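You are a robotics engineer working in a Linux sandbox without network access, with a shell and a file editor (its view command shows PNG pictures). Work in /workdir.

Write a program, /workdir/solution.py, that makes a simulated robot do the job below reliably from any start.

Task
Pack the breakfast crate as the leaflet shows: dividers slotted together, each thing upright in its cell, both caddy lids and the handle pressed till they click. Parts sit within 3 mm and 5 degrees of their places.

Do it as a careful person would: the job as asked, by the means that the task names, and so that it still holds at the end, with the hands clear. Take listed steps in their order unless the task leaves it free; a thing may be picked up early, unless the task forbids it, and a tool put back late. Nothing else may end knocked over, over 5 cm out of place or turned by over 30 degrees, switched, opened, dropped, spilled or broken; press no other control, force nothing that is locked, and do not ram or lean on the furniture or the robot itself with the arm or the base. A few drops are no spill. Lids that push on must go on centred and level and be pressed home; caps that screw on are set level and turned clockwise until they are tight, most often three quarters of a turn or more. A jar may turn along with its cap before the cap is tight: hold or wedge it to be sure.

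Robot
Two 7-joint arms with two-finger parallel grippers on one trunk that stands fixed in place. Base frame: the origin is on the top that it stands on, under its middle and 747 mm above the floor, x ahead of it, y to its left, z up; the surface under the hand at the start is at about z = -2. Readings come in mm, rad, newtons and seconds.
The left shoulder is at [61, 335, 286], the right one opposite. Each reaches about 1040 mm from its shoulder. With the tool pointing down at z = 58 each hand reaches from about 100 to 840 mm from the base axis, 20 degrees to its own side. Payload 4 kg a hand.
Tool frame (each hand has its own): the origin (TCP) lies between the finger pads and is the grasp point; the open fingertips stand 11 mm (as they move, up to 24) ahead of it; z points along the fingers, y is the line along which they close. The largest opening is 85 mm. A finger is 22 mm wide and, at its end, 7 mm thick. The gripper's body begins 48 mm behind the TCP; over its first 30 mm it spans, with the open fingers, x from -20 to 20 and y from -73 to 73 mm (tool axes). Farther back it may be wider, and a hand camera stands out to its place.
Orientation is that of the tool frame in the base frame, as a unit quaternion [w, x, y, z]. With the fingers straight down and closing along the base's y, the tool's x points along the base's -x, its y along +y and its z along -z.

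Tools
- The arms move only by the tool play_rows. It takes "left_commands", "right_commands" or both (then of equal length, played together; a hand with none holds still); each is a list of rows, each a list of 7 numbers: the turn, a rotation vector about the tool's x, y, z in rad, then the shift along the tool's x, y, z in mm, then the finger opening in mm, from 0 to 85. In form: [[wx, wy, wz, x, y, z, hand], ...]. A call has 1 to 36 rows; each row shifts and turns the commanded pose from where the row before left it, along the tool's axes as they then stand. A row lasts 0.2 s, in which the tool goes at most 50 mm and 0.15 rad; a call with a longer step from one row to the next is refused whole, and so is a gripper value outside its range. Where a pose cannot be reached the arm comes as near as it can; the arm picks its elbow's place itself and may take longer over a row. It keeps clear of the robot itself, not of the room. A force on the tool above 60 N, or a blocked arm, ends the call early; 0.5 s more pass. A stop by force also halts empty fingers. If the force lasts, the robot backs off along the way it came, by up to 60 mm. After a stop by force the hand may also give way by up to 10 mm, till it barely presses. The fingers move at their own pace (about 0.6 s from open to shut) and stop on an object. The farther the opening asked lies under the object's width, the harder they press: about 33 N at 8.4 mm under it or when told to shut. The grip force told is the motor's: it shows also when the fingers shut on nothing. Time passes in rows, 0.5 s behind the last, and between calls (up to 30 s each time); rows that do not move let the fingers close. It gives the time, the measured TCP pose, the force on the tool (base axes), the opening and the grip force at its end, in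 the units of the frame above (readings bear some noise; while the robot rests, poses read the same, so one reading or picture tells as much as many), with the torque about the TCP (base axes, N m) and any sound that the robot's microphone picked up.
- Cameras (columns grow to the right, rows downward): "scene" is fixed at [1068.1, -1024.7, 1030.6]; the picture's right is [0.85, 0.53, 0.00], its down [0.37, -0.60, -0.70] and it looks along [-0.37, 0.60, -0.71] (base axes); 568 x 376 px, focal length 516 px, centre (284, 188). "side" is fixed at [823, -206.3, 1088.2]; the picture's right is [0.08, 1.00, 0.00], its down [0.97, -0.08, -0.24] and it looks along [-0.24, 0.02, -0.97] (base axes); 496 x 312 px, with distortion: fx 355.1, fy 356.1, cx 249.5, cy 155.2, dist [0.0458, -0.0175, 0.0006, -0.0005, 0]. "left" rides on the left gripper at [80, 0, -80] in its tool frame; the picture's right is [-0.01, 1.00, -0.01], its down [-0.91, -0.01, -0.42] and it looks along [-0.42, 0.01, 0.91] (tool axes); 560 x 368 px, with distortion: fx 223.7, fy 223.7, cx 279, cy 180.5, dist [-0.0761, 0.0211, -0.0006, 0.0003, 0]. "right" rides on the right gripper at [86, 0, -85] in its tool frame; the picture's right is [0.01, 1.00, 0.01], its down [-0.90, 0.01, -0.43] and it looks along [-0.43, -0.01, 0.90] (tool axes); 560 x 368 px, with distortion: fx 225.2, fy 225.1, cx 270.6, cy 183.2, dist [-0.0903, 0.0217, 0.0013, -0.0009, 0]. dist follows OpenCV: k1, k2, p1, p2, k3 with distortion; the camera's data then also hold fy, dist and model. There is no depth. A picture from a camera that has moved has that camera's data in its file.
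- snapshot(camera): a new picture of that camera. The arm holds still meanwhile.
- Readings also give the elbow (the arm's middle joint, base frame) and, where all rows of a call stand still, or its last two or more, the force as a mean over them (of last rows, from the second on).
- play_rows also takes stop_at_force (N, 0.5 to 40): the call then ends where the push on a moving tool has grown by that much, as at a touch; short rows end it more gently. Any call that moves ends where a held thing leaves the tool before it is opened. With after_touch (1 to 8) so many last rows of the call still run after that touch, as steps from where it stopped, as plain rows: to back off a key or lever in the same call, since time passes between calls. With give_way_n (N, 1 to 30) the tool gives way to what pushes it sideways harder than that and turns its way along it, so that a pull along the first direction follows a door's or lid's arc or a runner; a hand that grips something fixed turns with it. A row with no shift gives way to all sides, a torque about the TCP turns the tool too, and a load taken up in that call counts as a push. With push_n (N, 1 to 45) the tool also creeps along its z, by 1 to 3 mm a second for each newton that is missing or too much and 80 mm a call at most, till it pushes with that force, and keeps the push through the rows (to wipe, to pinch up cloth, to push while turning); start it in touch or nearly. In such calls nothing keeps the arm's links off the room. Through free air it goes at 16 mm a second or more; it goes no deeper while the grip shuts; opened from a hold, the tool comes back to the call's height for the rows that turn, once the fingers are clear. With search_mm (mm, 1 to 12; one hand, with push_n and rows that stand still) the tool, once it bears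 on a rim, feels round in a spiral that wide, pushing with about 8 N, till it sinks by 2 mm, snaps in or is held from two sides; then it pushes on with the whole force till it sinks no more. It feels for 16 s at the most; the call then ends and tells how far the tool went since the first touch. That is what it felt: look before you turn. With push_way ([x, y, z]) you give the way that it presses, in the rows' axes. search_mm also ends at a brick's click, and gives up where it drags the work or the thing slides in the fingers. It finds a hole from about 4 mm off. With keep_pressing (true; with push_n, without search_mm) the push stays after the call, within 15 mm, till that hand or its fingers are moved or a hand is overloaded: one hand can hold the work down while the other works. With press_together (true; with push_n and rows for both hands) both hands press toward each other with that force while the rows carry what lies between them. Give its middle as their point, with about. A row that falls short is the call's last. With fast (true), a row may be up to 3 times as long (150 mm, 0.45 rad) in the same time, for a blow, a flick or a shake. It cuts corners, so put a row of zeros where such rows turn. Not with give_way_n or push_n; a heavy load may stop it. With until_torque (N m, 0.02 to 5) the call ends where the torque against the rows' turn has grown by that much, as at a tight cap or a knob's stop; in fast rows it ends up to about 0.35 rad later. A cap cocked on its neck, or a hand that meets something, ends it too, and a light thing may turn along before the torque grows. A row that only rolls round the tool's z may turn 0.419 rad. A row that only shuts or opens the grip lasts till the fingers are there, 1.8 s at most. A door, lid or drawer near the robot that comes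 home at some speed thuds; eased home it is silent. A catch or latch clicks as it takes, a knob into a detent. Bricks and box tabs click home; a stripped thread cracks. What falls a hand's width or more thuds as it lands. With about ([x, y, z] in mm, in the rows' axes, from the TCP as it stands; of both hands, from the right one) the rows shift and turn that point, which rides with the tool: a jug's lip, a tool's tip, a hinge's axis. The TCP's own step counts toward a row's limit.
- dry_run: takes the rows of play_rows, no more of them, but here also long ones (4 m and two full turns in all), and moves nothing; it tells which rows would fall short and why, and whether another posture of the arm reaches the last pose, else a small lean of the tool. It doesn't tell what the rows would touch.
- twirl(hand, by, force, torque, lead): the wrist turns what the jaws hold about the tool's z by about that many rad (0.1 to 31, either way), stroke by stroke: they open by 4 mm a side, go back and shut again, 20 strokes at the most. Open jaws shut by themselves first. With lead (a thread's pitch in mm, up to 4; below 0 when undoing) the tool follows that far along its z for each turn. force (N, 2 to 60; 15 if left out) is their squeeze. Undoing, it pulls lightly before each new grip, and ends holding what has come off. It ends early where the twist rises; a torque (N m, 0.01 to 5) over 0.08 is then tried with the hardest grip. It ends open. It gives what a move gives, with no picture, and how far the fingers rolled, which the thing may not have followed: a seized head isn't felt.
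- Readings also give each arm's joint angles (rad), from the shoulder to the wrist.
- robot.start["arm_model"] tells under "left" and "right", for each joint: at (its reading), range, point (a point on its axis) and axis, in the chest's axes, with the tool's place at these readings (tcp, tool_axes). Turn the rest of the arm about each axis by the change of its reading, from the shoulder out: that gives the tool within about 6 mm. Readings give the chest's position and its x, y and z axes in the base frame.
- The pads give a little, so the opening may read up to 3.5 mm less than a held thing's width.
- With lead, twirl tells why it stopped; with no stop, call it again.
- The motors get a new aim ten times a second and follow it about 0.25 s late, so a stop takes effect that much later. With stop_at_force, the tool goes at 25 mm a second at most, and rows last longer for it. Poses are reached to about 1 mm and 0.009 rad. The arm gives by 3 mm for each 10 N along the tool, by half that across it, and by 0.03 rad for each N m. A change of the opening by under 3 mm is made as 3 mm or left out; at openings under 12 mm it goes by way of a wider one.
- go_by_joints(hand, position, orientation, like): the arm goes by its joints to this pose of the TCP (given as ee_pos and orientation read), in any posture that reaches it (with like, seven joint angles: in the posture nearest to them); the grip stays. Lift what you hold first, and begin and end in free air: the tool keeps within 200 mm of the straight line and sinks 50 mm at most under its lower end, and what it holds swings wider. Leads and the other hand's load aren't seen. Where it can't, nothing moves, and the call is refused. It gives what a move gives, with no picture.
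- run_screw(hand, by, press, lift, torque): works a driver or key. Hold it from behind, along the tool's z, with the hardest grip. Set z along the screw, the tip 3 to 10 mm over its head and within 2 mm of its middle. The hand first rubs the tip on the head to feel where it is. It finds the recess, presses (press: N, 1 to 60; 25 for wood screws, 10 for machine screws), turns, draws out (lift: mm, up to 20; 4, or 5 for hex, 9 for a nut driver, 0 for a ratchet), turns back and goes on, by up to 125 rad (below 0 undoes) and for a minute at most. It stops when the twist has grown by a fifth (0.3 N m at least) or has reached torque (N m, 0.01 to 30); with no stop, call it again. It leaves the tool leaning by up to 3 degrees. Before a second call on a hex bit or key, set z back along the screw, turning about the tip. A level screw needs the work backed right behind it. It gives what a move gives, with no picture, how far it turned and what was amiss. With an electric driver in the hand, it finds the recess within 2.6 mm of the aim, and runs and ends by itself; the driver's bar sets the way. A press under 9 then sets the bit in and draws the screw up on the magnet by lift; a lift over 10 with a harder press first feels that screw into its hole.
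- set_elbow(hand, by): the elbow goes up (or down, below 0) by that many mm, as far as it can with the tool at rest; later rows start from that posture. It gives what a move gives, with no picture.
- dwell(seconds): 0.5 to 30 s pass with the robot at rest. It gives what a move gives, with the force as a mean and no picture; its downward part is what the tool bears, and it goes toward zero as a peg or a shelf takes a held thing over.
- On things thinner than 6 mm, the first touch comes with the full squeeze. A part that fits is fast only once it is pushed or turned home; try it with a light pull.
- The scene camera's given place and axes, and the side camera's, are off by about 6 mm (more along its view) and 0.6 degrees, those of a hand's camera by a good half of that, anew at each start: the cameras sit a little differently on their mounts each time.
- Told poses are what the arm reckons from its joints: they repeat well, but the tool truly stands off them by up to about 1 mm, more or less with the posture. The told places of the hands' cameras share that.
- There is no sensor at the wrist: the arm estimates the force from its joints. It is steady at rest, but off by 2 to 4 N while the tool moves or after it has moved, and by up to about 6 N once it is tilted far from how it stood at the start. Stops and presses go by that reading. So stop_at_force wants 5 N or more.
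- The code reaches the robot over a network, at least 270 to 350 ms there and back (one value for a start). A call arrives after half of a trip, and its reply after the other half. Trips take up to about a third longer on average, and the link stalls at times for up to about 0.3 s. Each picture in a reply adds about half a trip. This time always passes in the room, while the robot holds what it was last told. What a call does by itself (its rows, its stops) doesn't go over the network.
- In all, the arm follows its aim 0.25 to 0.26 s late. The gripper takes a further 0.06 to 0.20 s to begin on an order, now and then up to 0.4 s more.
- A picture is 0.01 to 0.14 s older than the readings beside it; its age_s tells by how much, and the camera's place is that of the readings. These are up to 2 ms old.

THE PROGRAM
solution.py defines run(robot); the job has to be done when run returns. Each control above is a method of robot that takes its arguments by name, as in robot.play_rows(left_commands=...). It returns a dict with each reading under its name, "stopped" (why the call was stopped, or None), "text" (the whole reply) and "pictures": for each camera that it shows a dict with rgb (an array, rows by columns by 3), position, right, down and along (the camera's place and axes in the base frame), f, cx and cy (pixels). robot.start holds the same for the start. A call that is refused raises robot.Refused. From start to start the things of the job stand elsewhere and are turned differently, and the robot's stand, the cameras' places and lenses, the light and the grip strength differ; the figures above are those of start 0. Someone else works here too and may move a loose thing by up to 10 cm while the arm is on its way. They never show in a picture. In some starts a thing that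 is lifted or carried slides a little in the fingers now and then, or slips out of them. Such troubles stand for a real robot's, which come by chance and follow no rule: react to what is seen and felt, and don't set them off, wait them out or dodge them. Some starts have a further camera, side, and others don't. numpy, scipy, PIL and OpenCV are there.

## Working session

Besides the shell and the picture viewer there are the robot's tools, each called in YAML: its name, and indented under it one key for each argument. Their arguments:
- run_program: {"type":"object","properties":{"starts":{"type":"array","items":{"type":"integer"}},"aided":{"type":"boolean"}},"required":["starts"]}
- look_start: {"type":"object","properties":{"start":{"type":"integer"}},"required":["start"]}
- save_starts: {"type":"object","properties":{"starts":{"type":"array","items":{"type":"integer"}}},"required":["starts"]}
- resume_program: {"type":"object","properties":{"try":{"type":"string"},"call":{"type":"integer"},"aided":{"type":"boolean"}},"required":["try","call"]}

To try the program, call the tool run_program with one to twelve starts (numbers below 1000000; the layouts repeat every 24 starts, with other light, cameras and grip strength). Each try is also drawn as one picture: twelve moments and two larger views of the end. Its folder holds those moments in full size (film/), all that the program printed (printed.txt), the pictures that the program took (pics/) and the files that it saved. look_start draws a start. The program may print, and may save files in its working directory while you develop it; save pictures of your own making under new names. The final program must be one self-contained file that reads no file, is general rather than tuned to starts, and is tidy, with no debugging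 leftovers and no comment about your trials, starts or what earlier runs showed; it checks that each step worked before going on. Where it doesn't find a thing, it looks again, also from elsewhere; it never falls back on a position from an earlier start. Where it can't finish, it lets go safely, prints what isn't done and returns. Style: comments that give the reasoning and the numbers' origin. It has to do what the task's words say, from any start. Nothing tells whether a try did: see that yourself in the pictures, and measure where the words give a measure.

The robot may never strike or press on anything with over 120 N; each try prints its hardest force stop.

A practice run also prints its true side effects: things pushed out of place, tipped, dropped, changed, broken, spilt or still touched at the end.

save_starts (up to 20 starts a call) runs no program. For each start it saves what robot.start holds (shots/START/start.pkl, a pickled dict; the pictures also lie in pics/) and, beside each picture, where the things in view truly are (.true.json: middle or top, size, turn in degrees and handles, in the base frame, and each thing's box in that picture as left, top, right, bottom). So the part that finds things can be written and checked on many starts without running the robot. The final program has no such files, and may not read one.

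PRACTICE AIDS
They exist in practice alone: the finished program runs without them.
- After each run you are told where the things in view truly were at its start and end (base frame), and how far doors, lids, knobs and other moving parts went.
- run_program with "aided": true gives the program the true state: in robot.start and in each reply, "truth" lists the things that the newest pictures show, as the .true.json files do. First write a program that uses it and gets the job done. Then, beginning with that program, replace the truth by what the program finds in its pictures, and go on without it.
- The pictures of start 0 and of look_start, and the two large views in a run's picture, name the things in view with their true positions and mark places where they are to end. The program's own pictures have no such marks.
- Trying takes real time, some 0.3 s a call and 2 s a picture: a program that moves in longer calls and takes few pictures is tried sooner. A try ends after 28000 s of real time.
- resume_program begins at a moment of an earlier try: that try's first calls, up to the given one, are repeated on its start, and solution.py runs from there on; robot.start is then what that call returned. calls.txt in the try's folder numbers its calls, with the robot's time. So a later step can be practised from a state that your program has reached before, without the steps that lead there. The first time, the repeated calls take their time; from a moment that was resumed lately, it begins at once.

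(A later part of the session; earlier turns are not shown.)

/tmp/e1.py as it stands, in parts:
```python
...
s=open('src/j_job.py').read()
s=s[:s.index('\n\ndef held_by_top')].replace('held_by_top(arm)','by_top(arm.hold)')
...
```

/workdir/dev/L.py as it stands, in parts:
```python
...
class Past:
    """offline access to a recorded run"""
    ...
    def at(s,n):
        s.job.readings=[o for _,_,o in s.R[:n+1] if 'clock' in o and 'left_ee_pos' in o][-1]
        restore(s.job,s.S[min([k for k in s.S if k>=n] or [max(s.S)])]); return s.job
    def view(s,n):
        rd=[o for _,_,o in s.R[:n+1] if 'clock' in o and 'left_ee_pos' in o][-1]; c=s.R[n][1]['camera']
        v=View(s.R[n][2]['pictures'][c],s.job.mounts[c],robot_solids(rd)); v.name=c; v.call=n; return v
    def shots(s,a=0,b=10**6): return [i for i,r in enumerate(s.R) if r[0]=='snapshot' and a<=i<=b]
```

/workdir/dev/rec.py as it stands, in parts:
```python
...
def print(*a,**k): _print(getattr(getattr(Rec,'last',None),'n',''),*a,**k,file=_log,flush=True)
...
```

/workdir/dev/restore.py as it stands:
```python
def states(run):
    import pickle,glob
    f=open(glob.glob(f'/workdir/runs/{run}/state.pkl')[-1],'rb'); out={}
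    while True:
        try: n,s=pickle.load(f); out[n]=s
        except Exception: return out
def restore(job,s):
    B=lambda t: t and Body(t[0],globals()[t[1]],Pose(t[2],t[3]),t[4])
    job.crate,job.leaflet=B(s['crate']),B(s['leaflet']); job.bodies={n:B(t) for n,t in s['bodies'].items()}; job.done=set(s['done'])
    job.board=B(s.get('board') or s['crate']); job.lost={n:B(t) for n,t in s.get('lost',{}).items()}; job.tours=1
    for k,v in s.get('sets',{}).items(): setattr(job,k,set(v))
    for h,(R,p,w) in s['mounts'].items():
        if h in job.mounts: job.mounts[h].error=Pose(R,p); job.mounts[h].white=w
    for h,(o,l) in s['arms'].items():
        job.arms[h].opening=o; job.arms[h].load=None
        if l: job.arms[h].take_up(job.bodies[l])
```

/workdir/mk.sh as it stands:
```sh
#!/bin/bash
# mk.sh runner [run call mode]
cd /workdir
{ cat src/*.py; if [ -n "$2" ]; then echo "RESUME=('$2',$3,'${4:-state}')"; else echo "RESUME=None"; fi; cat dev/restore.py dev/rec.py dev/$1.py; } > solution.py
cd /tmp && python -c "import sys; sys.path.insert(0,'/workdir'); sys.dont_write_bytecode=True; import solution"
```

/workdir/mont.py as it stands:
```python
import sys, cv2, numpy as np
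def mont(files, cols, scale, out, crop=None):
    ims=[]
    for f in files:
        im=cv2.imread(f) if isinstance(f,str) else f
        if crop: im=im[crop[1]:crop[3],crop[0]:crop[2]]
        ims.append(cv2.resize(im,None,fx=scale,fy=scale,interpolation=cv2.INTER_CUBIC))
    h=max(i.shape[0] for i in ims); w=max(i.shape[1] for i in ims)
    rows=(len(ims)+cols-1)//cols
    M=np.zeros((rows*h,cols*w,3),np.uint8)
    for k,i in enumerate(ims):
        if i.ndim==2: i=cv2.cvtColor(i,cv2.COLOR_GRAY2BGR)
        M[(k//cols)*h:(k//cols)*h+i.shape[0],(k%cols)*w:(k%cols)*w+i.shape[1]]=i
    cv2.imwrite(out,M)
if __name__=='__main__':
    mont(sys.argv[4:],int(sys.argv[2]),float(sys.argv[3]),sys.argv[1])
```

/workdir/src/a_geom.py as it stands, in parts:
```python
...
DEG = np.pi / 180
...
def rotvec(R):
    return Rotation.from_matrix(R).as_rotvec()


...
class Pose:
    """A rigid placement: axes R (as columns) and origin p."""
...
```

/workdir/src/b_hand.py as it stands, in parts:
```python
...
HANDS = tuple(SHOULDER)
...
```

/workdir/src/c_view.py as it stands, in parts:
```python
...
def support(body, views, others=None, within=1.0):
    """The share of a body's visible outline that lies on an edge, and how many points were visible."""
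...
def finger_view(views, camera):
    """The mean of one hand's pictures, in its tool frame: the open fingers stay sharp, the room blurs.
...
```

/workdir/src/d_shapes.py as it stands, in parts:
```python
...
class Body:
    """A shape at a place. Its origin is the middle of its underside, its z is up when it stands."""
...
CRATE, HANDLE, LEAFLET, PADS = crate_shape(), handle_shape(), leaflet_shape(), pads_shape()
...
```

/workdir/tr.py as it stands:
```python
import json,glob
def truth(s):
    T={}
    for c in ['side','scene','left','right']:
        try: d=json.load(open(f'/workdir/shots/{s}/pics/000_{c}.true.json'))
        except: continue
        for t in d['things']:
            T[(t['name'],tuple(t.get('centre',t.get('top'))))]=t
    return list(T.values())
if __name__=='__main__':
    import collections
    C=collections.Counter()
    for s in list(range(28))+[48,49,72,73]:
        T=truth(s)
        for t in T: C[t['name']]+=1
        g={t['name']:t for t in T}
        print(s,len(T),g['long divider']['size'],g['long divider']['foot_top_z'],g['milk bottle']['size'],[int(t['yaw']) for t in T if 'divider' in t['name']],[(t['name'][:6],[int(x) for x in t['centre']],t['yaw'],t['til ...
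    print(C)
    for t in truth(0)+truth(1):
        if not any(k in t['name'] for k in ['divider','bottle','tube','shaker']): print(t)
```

View /workdir/runs/039_start174/film.png

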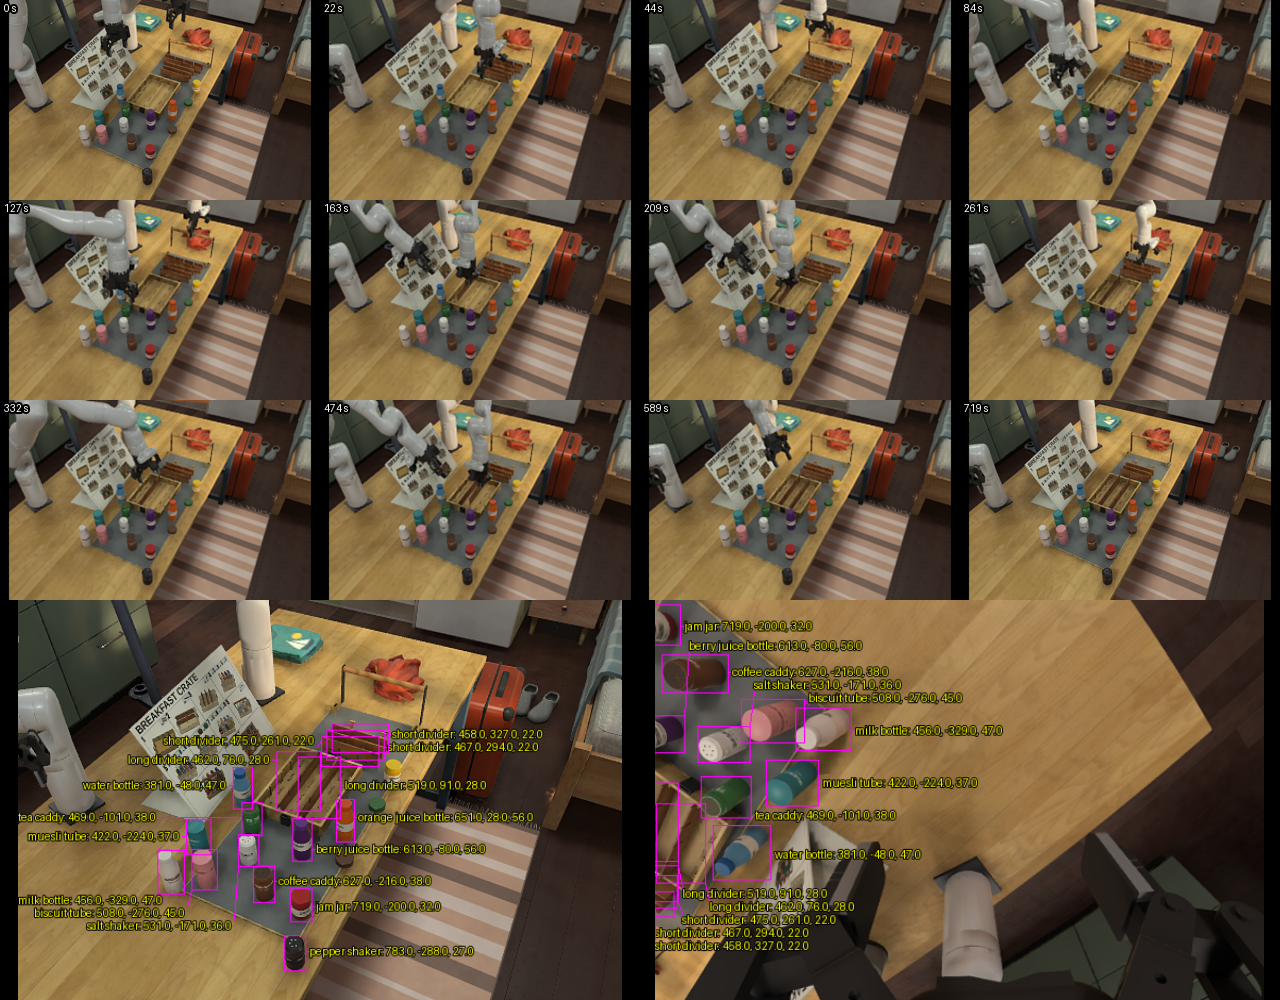

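```bash
cd /workdir; ./mk.sh run1; cat dev/see.py dev/lg.sh; python - <<'EOF'
import cv2, numpy as np
r='/workdir/runs/039_start174/pics/'
ims=[cv2.resize(cv2.imread(r+n),None,fx=1.4,fy=1.4,interpolation=cv2.INTER_CUBIC) for n in ('115_left.png','130_left.png','145_left.png','146_right.png')]
cv2.imwrite('/workdir/v/a.png',np.vstack([np.hstack(ims[:2]),np.hstack(ims[2:])]))
EOF
```

```text
# usage: see.py run names scale cols n1 n2 ... (names: comma list, 'all' or '-'; 'z' suffix on scale crops round the first name)
from L import *
P=Past(sys.argv[1]); ims=[]; zoom=sys.argv[3].endswith('z'); sc=float(sys.argv[3].rstrip('z'))
N=[n for a in sys.argv[5:] for n in (P.shots(*map(int,a.split('-'))) if '-' in a else [int(a)])]
for n in N:
    m=n
    while m+1<len(P.R) and P.R[m+1][0]=='snapshot': m+=1
    j=P.at(m); v=P.view(n)
    B=[] if sys.argv[2]=='-' else j.known() if sys.argv[2]=='all' else [j.crate if k=='crate' else j.bodies[k] for k in sys.argv[2].split(',') if k in j.bodies or k=='crate']
    im=overlay(v,B,sc,1.3,lambda b:j.around(b))
    if zoom and B:
        c=np.clip(v.project(B[0].middle)[0]*sc,(300,220),v.size*sc-(300,220)).astype(int); im=im[c[1]-220:c[1]+220,c[0]-300:c[0]+300].copy()
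    cv2.putText(im,f'{n} {v.name}',(5,20),0,.6,(0,255,255),2); ims.append(im)
mont(ims,int(sys.argv[4]),1,'/workdir/v/a.png')
#!/bin/bash
awk -v a=$2 -v b=$3 '$1>=a && $1<=b' /workdir/runs/$1/log.txt | grep -v ": touch$" | sed 's/  */ /g;s/\[ /[/g' | cut -c1-${4:-125}
```

View /workdir/v/a.png

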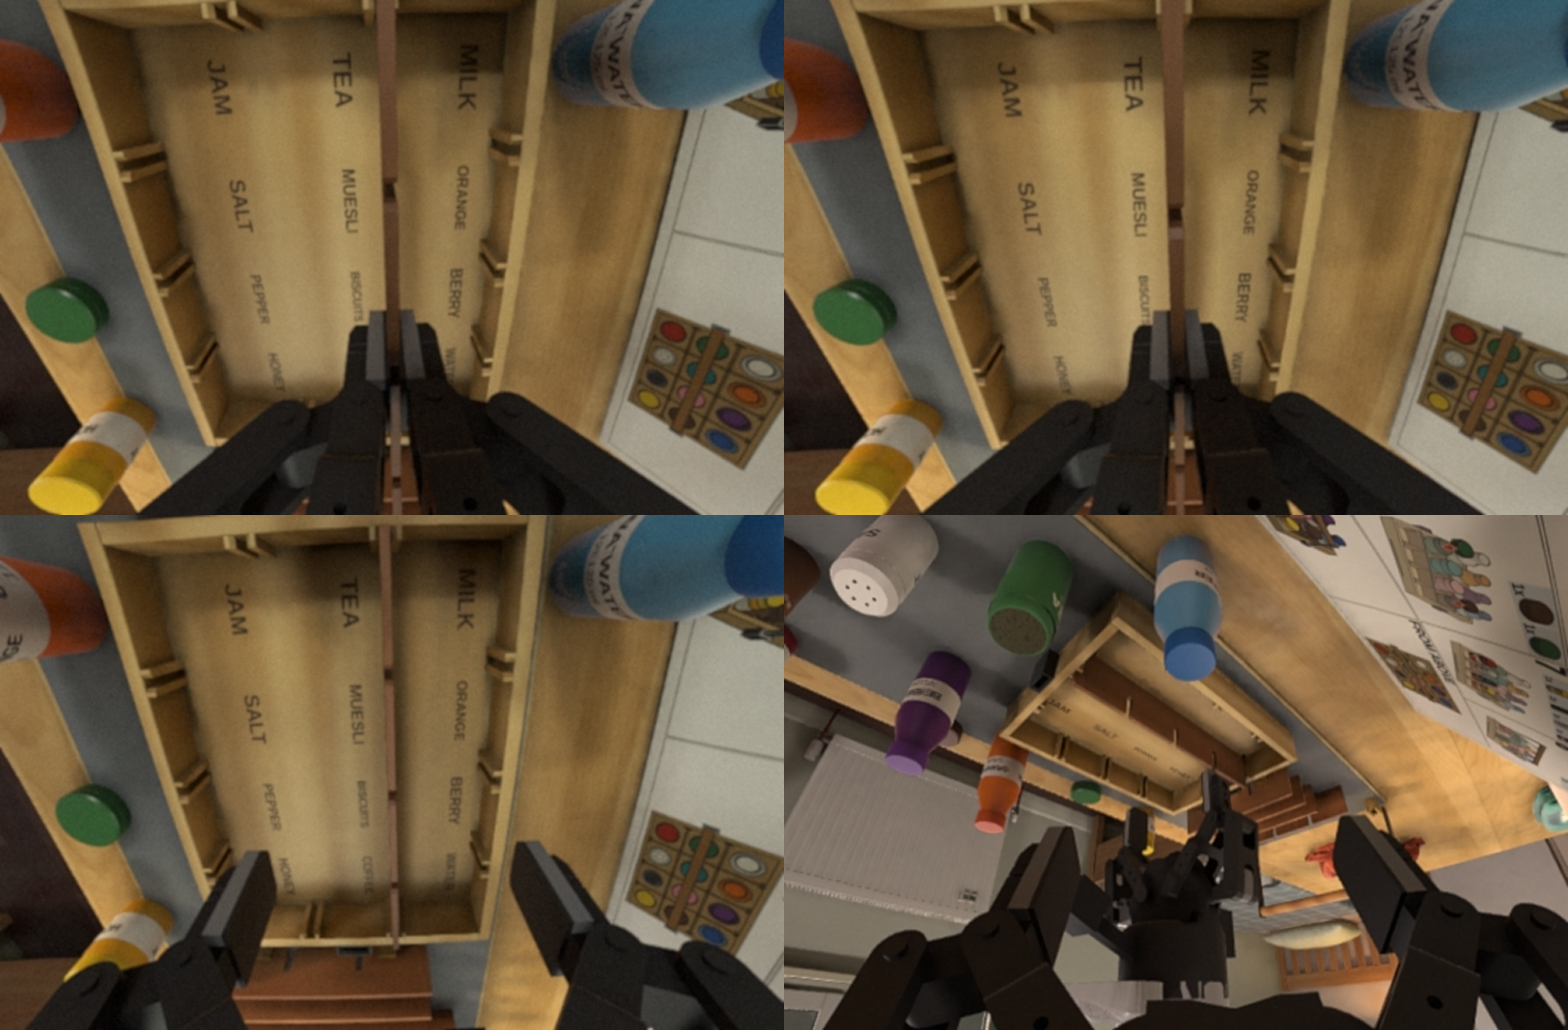

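run_program:
  starts: [174]

```text
start 174: the program ran to its end; ended at 1256 s after 635 calls; force stops 0; side effects: none; picture: runs/040_start174/film.png
truly, at the start (base frame, mm): long divider middle [450.0, 360.0, 22.0], turned 15.0 degrees; long divider middle [441.0, 392.0, 22.0], turned 15.0 degrees; short divider middle [475.0, 261.0, 22.0], turned 15.0 degrees; short divider middle [467.0, 294.0, 22.0], turned 15.0 degrees; short divider middle [458.0, 327.0, 22.0], turned 15.0 degrees; milk bottle middle [456.0, -329.0, 47.0], turned -116.0 degrees; orange juice bottle middle [651.0, 28.0, 56.0], turned -21.0 degrees; berry juice bottle middle [613.0, -80.0, 56.0], turned 143.0 degrees; water bottle middle [381.0, -48.0, 47.0], turned -87.0 degrees; tea caddy middle [469.0, -101.0, 38.0], turned -128.0 degrees; muesli tube middle [422.0, -224.0, 37.0], turned 15.0 degrees; biscuit tube middle [507.0, -276.0, 45.0], turned 144.0 degrees; coffee caddy middle [626.0, -216.0, 38.0], turned -144.0 degrees; jam jar middle [719.0, -200.0, 32.0], turned 66.0 degrees; salt shaker middle [530.0, -171.0, 36.0], turned 173.0 degrees; pepper shaker middle [783.0, -288.0, 27.0], turned 108.0 degrees
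truly, at the end (base frame, mm): long divider middle [441.0, 144.0, 28.0], turned -166.0 degrees; long divider middle [455.0, 87.0, 28.0], turned -166.0 degrees; short divider middle [516.0, 89.0, 56.0], turned -75.0 degrees; short divider middle [310.0, 306.0, 2.0], turned -15.0 degrees; short divider middle [448.0, 115.0, 28.0], turned -76.0 degrees; milk bottle middle [456.0, -329.0, 47.0], turned -116.0 degrees; orange juice bottle middle [651.0, 28.0, 56.0], turned -21.0 degrees; berry juice bottle middle [613.0, -81.0, 56.0], turned 143.0 degrees; water bottle middle [381.0, -48.0, 47.0], turned -87.0 degrees; tea caddy middle [469.0, -101.0, 38.0], turned -128.0 degrees; muesli tube middle [422.0, -224.0, 37.0], turned 15.0 degrees; biscuit tube middle [508.0, -276.0, 45.0], turned 144.0 degrees; coffee caddy middle [627.0, -216.0, 38.0], turned -144.0 degrees; jam jar middle [719.0, -200.0, 32.0], turned 66.0 degrees; salt shaker middle [531.0, -171.0, 36.0], turned 173.0 degrees; pepper shaker middle [783.0, -288.0, 27.0], turned 108.0 degrees
undone ['short divider 1', 'short divider 3', 'milk', 'orange juice']
```

```bash
cd /workdir/dev; ./lg.sh 040_start174 0 330 150 | head -90; grep CRATE ../runs/040_start174/log.txt
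```

```text
64 {}
64 long divider 1 97.0
64 merit -77.8 {'handle': -0.4}
64 pick handle left -0.4 room 40.0 45 [0. 0. 127.] [450. 435. 128.] [-0. -0. -1.]
67 look [-0.7 0.1 -0. ] [0.86 105. ] 0.73
71 grip 16.4 16.9 [-0.5 -0.6 -0. ] [-2. -2. 2.3]
72 set down handle [29. 421. 118.]
74 # heard: thud / stopped in row 6 (left hand): the held thing left the tool; the commanded pose is now the measured one
74 long divider 1: it slipped out of the fingers
74 long divider 2 126.2
91 searched handle [426. 473. 151.] -> (array([464., 444., -1.]), 2)
91 merit -13.8 {'handle': -0.4}
91 pick handle left -0.4 room 40.0 45 [0. 0. 127.] [467. 445. 126.] [-0.03 -0.01 -1. ]
94 look [0.4 -0.2 0. ] [0.87 105. ] 0.75
98 grip 16.4 16.9 [-0.3 0. 0.3] [-0.4 -0.4 1.3]
99 set down handle [29. 420. 118.]
102 down [0.1 -0. 3.2] [-1. -0.9 1. ]
105 aside 1.0
106 pick long divider 1 left -0.3 room 11.2 16 [0. 0. 43.] [441. 392. 43.] [0. 0. -1.]
110 look [1.1 0.7 -0. ] [0.95 86. ] 0.69
114 grip 3.6 3.9 [0.2 0.3 -0. ] [-2.8 -0.4 2. ]
121 anchor left [1.4 -0.8 0. ] [1.3 -0.8 0. ] [0.47 0.89]
135 long divider 2: the crate isn't where it was
135 long divider 2 225.6
141 anchor left [1. -0.5 0. ] [1.1 -0.1 0. ] [0.48 0.88]
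155 long divider 2: the crate isn't where it was
155 long divider 2 258.8
161 anchor left [1.2 -0.2 0. ] [1. -0.2 0. ] [0.46 0.88]
175 long divider 2: the crate isn't where it was
175 long divider 1 292.5
175 set down long divider 2 [29. 155. 43.]
178 down [1.1 0.3 -0.1] [-1.6 -0.8 8.3]
180 pick long divider 1 left -0.4 room 11.6 16 [0. 0. 43.] [449. 360. 44.] [-0. -0. -1.]
184 look [1. 0.3 -0. ] [0.92 108. ] 0.72
184 weak short divider 2 0.5 [0.55 66. ]
188 grip 3.6 3.9 [-0.5 -0. 0.3] [-0.4 -1.4 -0.2]
195 anchor left [0.6 0.3 0. ] [0.4 1.2 0. ] [0.6 0.9]
195 load [-2.7 -0. 0.9] 1.0 [[0.85, 38.0], [0.87, 88.0]] 0.83
200 threaded [1.5 -0.9 2.6] [-1.1 -0.1 -1.4]
201 down [1.4 -1. -0.7] [-2.9 -0.1 5.8]
208 anchor left [-1.8 -1. 0. ] [-1.3 -2.3 0. ] [0.59 0.89]
208 packed long divider 1 [-0. -1.1 1.2] 0.6 [[0.73, 103.0], [0.59, 90.0]] 0.6
208 long divider 2 361.4
208 pick long divider 2 left -3.0 room 4.3 8 [0. 0. 43.] [479. 239. 43.] [0. -0. -1.]
211 look [0. -0.5 0. ] [0.93 108. ] 0.8
215 grip 3.6 3.9 [0.3 -0.1 -0.3] [-0.7 -0.5 1.5]
222 anchor left [1.3 -1.5 0. ] [0.7 -1.4 0. ] [0.46 0.89]
236 long divider 2: the crate isn't where it was
236 long divider 2 404.3
242 anchor left [1.3 -0.6 0. ] [1. 0. 0.] [0.51 0.87]
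242 load [1.5 -0. -2.1] -1.6 [[0.92, 37.0], [0.59, 84.0]] 0.98
247 threaded [0.2 -1.3 3.7] [-2. -1.4 2.6]
248 down [-0.6 -1.2 1.6] [-1.2 -0.2 1.4]
253 anchor left [-0.4 3.5 0. ] [-0.6 1.4 0. ] [0.62 0.89]
253 packed long divider 2 [-0. 0.8 1.2] 0.6 [[0.85, 105.0], [0.65, 87.0]] 0.62
253 short divider 1 443.6
253 pick short divider 3 left -0.4 room 11.3 16 [0. 0. 43.] [458. 327. 44.] [0. 0. -1.]
256 look [1.1 0.3 -0. ] [0.92 86. ] 0.62
256 weak short divider 2 0.14 [0.4 86. ]
256 short divider 1: the short divider 2 isn't where it was
256 short divider 2 449.4
272 searched short divider 2 [475. 262. 1.] -> (array([475., 265., 2.]), 0)
272 pick short divider 3 left -0.4 room 11.3 16 [0. 0. 43.] [458. 327. 44.] [0. 0. -1.]
275 look [1. 0.5 -0. ] [0.89 86. ] 0.61
279 grip 3.6 3.9 [-0.4 0.1 -0.3] [-0.3 -0.2 1.1]
286 anchor left [-0.9 -3.9 0. ] [-0.1 -2.8 0. ] [0.66 0.89]
286 load [1.3 -0. 1.6] 0.0 [[0.62, 41.0], [0.74, 67.0]] 0.84
291 threaded [0.5 -2.4 2.4] [-0.4 -0.3 0.3]
292 down [0.3 -0.7 -0.8] [-0.4 -2. 3.8]
297 anchor left [-0.6 -3. 0. ] [0.5 -1.8 0. ] [0.62 0.91]
297 packed short divider 2 [0. 1.8 0. ] 0.0 [[0.85, 78.0], [0.63, 48.0]] 0.65
297 short divider 3 555.4
297 pick short divider 3 left -0.6 room 7.7 16 [0. 0. 43.] [475. 265. 45.] [0. 0. -1.]
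300 look [0. -0. -0.] [0.78 86. ] 0.63
304 grip 3.6 3.9 [0.7 2.7 -0.5] [-0.7 -5. 0. ]
311 anchor left [0.1 2.5 0. ] [1. 1.3 0. ] [0.68 0.93]
311 load [2.6 -0. 2.9] -0.3 [[0.23, 33.0], [0.73, 65.0]] slid 1.27
314 threaded [-0.9 0.4 41.7] [-0.1 -0.3 1.2]
315 down [-0.8 0. 41.6] [0.9 0.6 0.6]
317 down [-1.1 -2.2 42. ] [-0.4 -1.9 -0.1]
319 down [1.5 1.4 29.5] [-0.2 0.6 0.4]
322 anchor left [0.1 -0.2 0. ] [0.8 -1.4 0. ] [0.66 0.93]
322 load [-2. 0. 0.] -0.6 [[0.23, 31.0], [0.62, 66.0]] 0.79
325 threaded [1.4 -0.6 30.9] [-0.6 -1.7 1. ]
326 down [1.8 -0.8 30.8] [-1.1 -1.3 0. ]
328 down [-0.3 1.1 29. ] [0.7 -0.8 1. ]
330 down [0.2 0.3 22.8] [-1.6 0.6 0.1]
635 CRATE [455.26659384 361.7545116    0.01835363] -75.03256834357099 0.9729630792428249
```

View /workdir/runs/040_start174/film.png

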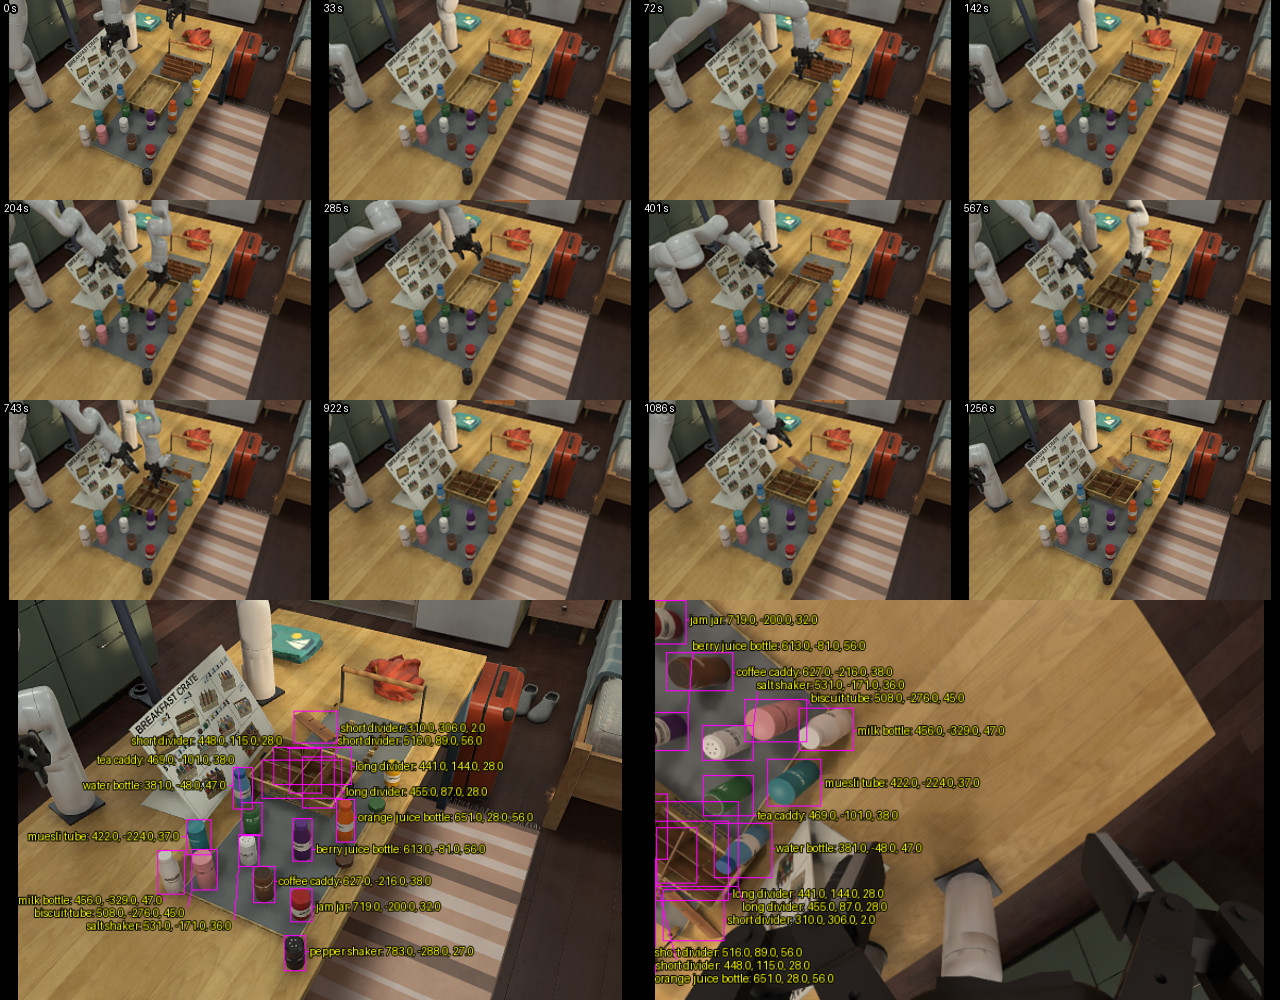

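```bash
cd /workdir/dev; export OMP_NUM_THREADS=1; cat > t80.py <<'EOF'
# calibration quality per run: mounts, support by hand, pads support
from L import *
for run in sorted(os.path.basename(p) for g in sys.argv[1:] for p in glob.glob('/workdir/runs/'+g)):
    if not os.path.exists(f'/workdir/runs/{run}/state.pkl'): continue
    P=Past(run); n=min([k for k,s in P.S.items() if s['leaflet']] or [0])
    if not n: continue
    j=P.at(n); V=[P.view(k) for k in P.shots(0,n)][-18:]
    out=[]
    for h in HANDS:
        vs=[v for v in V if v.name==h]; e=j.mounts[h].error
        fv=finger_view(vs,j.arms[h].camera); e0=j.mounts[h].error; pads=Body('pads',PADS,Pose(),1.0)
        s0=support(pads,[fv],None,.5)[0]
        j.mounts[h].error=e
        out.append(f"{h[0]} {e0.p.round(1)} {s0:.2f} > {e.p.round(1)} {(rotvec(e.R)/DEG).round(1)} {support(pads,[fv],None,.5)[0]:.2f} cr {support(j.crate,vs)[0]:.2f}")
    print(run,*out,sep=' | ',flush=True)
EOF
python t80.py 040* 038* | sed 's/  */ /g'; python see.py 040_start174 "crate" 1.4 2 121 208 9 15
```

```text
038_start155 | l [3.4 1.2 5.2] 0.96 > [3.7 1.6 4.8] [ 0.2 -0.2 -0.2] 0.96 cr 0.91 | r [ 2.6 -0.5 0.5] 0.96 > [ 2.9 -0.5 0.3] [ 0.1 -0.2 -0.1] 0.95 cr 0.89
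038_start156 | l [-0.4 0.4 -5.2] 0.95 > [-1.2 -0.2 -5. ] [-0.3 0.3 -0.2] 0.95 cr 0.90 | r [ 1.5 -0.2 -3.6] 0.95 > [ 2. -0.2 -3.7] [ 0. -0.3 0. ] 0.93 cr 0.87
038_start157 | l [-0.7 0.1 -3.4] 0.94 > [-1. 0.7 -3.6] [0.3 0.3 0.4] 0.94 cr 0.90 | r [-0.6 -1.5 -2.6] 0.94 > [ 0.8 -1.1 -2.8] [ 0.3 -0.5 0.4] 0.95 cr 0.87
038_start158 | l [ 0. -1.1 4.2] 0.95 > [-0.2 -1.1 4.1] [ 0.1 0.1 -0. ] 0.94 cr 0.92 | r [0.9 2. 3.4] 0.95 > [0.1 2.4 3. ] [ 0.3 0.3 -0.4] 0.95 cr 0.89
038_start159 | l [2.7 2.8 4.4] 0.96 > [2.6 2.9 4.2] [0.1 0.1 0. ] 0.95 cr 0.91 | r [3.9 1.8 2.4] 0.95 > [3.9 1.9 2.1] [0.1 0.1 0.1] 0.94 cr 0.86
038_start160 | l [ 3. 3.5 -9.4] 0.95 > [ 2.7 2.7 -8.1] [ 0. 0.2 -0.1] 0.84 cr 0.86 | r [-0.2 -1.6 -3.5] 0.88 > [-0.4 -2.3 -3.3] [-0.2 0.4 0.5] 0.95 cr 0.83
038_start161 | l [ 1.5 -1.3 -6.3] 0.94 > [ 1.5 -1.3 -6.4] [ 0. -0.1 -0.2] 0.95 cr 0.87 | r [-0.8 -3.3 0.8] 0.92 > [-1.3 -2.9 0.3] [0.2 0.4 0.3] 0.94 cr 0.85
038_start162 | l [ 5.3 -2.8 0.5] 0.97 > [ 5.2 -2.4 0.2] [ 0.3 0.1 -0.1] 0.97 cr 0.80 | r [ 0.7 -0.5 4.2] 0.95 > [ 0.4 -0.6 4. ] [-0. 0.2 -0.1] 0.95 cr 0.79
038_start163 | l [1.3 4.4 2.9] 0.95 > [2.2 4.2 2.9] [ 0. -0.5 -0. ] 0.92 cr 0.85 | r [-1.4 1.2 3.9] 0.94 > [-1.3 1.2 3.5] [-0.1 -0. 0. ] 0.93 cr 0.85
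038_start164 | l [ 5.1 -1.7 -3.9] 0.95 > [ 4.5 -1.6 -4.1] [0.1 0.3 0.1] 0.95 cr 0.86 | r [ 2. -3.3 -3.4] 0.94 > [ 2. -2.9 -4.3] [0.1 0. 0. ] 0.90 cr 0.77
038_start165 | l [6.2 0.8 2. ] 0.95 > [6.2 0.9 1.9] [ 0. -0. -0.1] 0.95 cr 0.88 | r [-1.1 -0.1 0.8] 0.94 > [-0.5 -0.2 0.5] [ 0.1 -0.2 0.1] 0.94 cr 0.84
038_start166 | l [-0.4 -3.5 -6.8] 0.94 > [-0.2 -3.6 -6.9] [ 0. -0.1 -0.1] 0.94 cr 0.88 | r [2.7 3.7 4.2] 0.95 > [2.6 3.2 4.1] [-0.3 0.1 -0. ] 0.94 cr 0.85
040_start174 | l [ 2. -0.6 -3.1] 0.96 > [ 1.7 -0. -3.4] [ 0.3 0. -0.3] 0.96 cr 0.87 | r [-1. 3.9 -3.7] 0.92 > [-1.1 4.4 -3.8] [0.4 0.2 0.3] 0.94 cr 0.88Traceback (most recent call last):
  File "/workdir/dev/see.py", line 10, in <module>
    im=overlay(v,B,sc,1.3,lambda b:j.around(b))
  File "/workdir/dev/L.py", line 21, in overlay
    e=Edges(b,v,others(b) if others else None,1.5)
  File "/workdir/src/c_view.py", line 103, in __init__
    points, tangents, lighter = body.outline(view.pose.p)
                                ^^^^^^^^^^^^
AttributeError: 'NoneType' object has no attribute 'outline'
```

View /workdir/v/a.png

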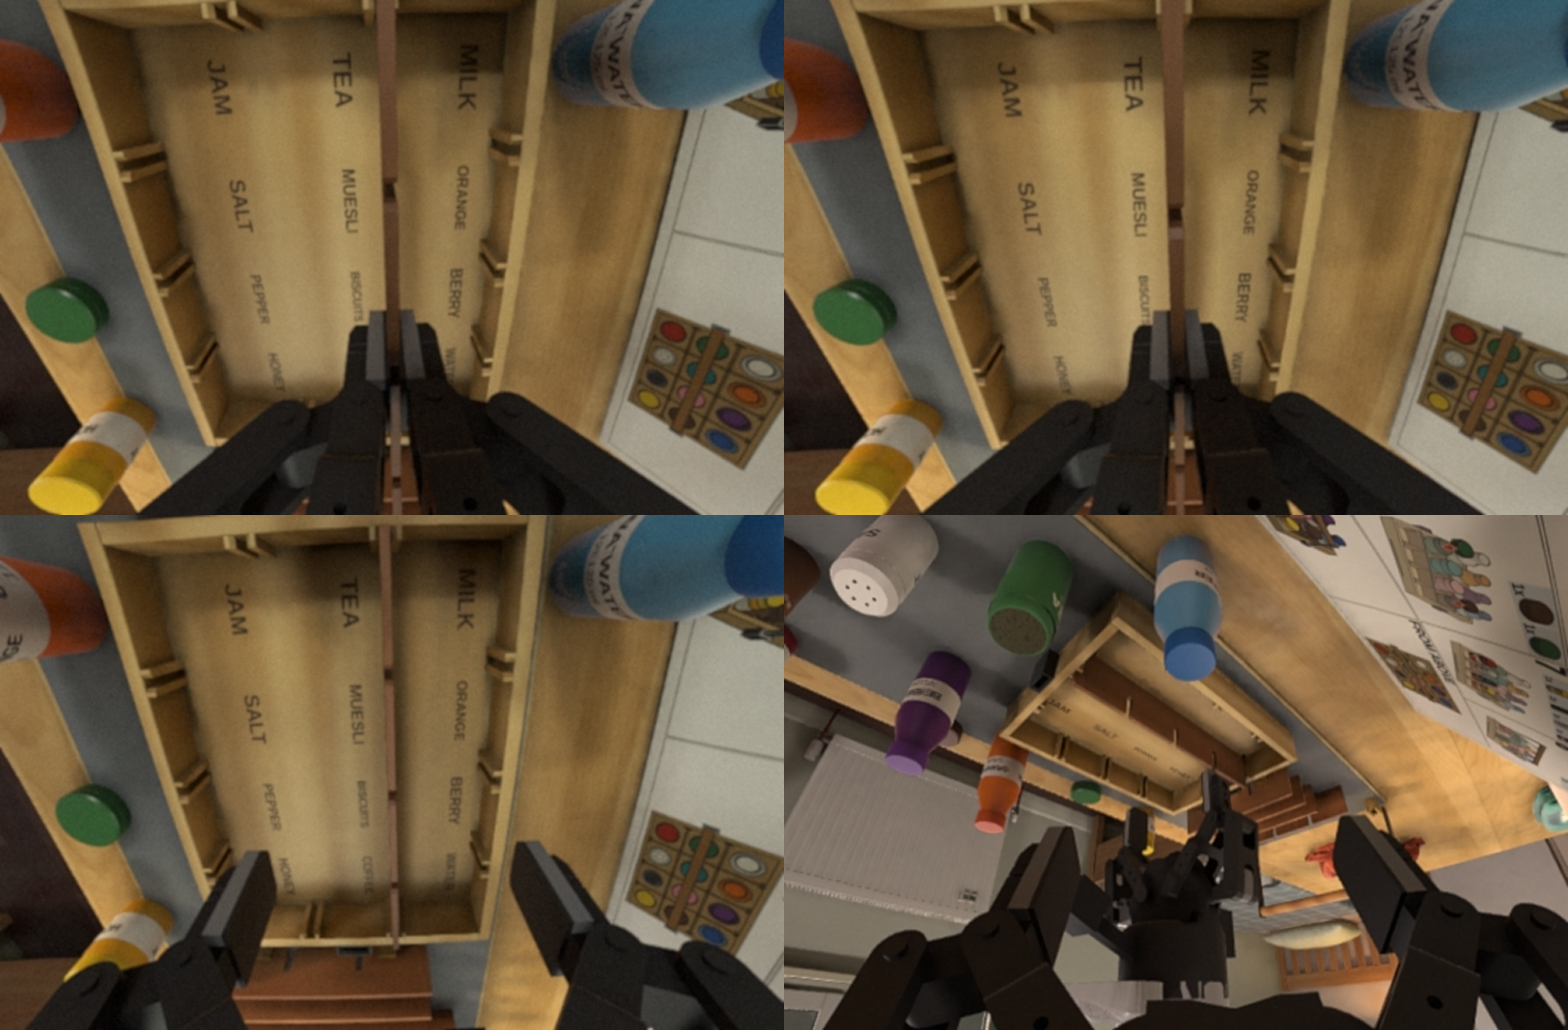

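```bash
cd /workdir/dev; export OMP_NUM_THREADS=1; python see.py 040_start174 "crate" 1.6 2 120 207 252 310; ./lg.sh 040_start174 330 470 150 | head -60
```

```text
330 down [0.2 0.3 22.8] [-1.6 0.6 0.1]
333 anchor left [0.1 -2.9 0. ] [1.1 -4. 0. ] [0.68 0.94]
333 load [1.3 -0. 0.2] 3.2 [[0.19, 31.0], [0.65, 65.0]] 0.8
336 threaded [-1. -0.7 39.8] [-0.1 -2.4 -0.6]
337 down [-0.1 0.1 30.8] [-1.1 -1.8 1.5]
339 down [0.2 -0.6 30.4] [-1. -1.5 1.2]
341 down [0. 0.9 29. ] [-0.8 -0.4 0.6]
342 short divider 3: it doesn't go in
342 short divider 3 656.2
344 anchor left [-1.7 -0.8 0. ] [-0.9 -2. 0. ] [0.67 0.93]
344 load [-0.8 0. 0.4] 0.9 [[0.43, 44.0], [0.66, 65.0]] 0.83
348 threaded [2.4 -1.3 21.6] [-0.6 -0.3 0. ]
349 down [2.2 -1.6 21.7] [-1.1 -0.4 -0.7]
351 down [0.7 -0.8 21.9] [-0.4 -1.4 0.3]
353 down [0.4 0. 21.8] [-0.3 -0.5 1.7]
356 anchor left [2.7 -2.5 0. ] [3.8 -3.5 0. ] [0.73 0.91]
356 load [2.6 -0. -1.2] -5.8 [[0.17, 33.0], [0.67, 65.0]] slid 1.05
359 threaded [-1. -0.9 41.8] [-1.1 -0.1 0.6]
360 down [-0.3 -0.3 41.6] [-1.2 -0.6 -0.6]
362 down [-0. -1.1 41.1] [-0.1 -2. 0.3]
364 down [0.2 0.9 21.4] [-2. -1.7 1.4]
367 anchor left [0.4 -0.7 0. ] [1.2 -1.7 0. ] [0.65 0.93]
367 load [0. 0. -0.7] -4.5 [[0.27, 33.0], [0.7, 65.0]] 0.91
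372 threaded [0.9 -1.8 9.4] [-1.4 -0.5 0.5]
373 down [0.5 -1.7 7.5] [-0.1 -0.6 -1.3]
375 down [0.4 -0.7 6.9] [0.1 -3.1 -1.5]
377 down [0. 0.5 6.4] [-0.1 -1.9 1.1]
378 short divider 3: it doesn't go in
378 short divider 3 762.4
384 anchor left [-1.9 2.7 0. ] [-2.1 1.6 0. ] [0.16 0.09]
398 short divider 3: the crate isn't where it was
398 short divider 1 795.8
398 set down short divider 3 [26. 43. 45.]
405 down [1. 0.2 12.1] [-1.5 -0.6 -0.5]
407 pick short divider 1 left -8.2 room 1.5 16 [54. 0. 62.] [518. 308. 63.] [0. 0. -1.]
411 look [-2.6 -1.2 0. ] [0.96 80. ] 0.86
411 weak short divider 3 0.47 [0.52 69. ]
416 grip 3.6 3.9 [-0.1 -0.8 -0.6] [-0.1 -1.6 -0.8]
423 anchor left [-0.1 -6.4 0. ] [-0.1 -8.1 0. ] [0.06 0.07]
437 short divider 1: the crate isn't where it was
437 short divider 1 883.4
439 no way right [311. 284. 189.] [0.37 0.37 -0.85]
439 no way right [311. 266. 175.] [0.57 0.36 -0.74]
443 anchor left [-3.5 -6.1 0. ] [-4.9 -7.5 0. ] [0.27 0.17]
457 short divider 1: the crate isn't where it was
457 short divider 3 914.8
457 set down short divider 1 [-58. -14. 63.]
463 # heard: thud, thud / stopped in row 7 (left hand): the held thing left the tool; the commanded pose is now the measured one
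463 short divider 3: it slipped out of the fingers
463 short divider 1 929.7
```

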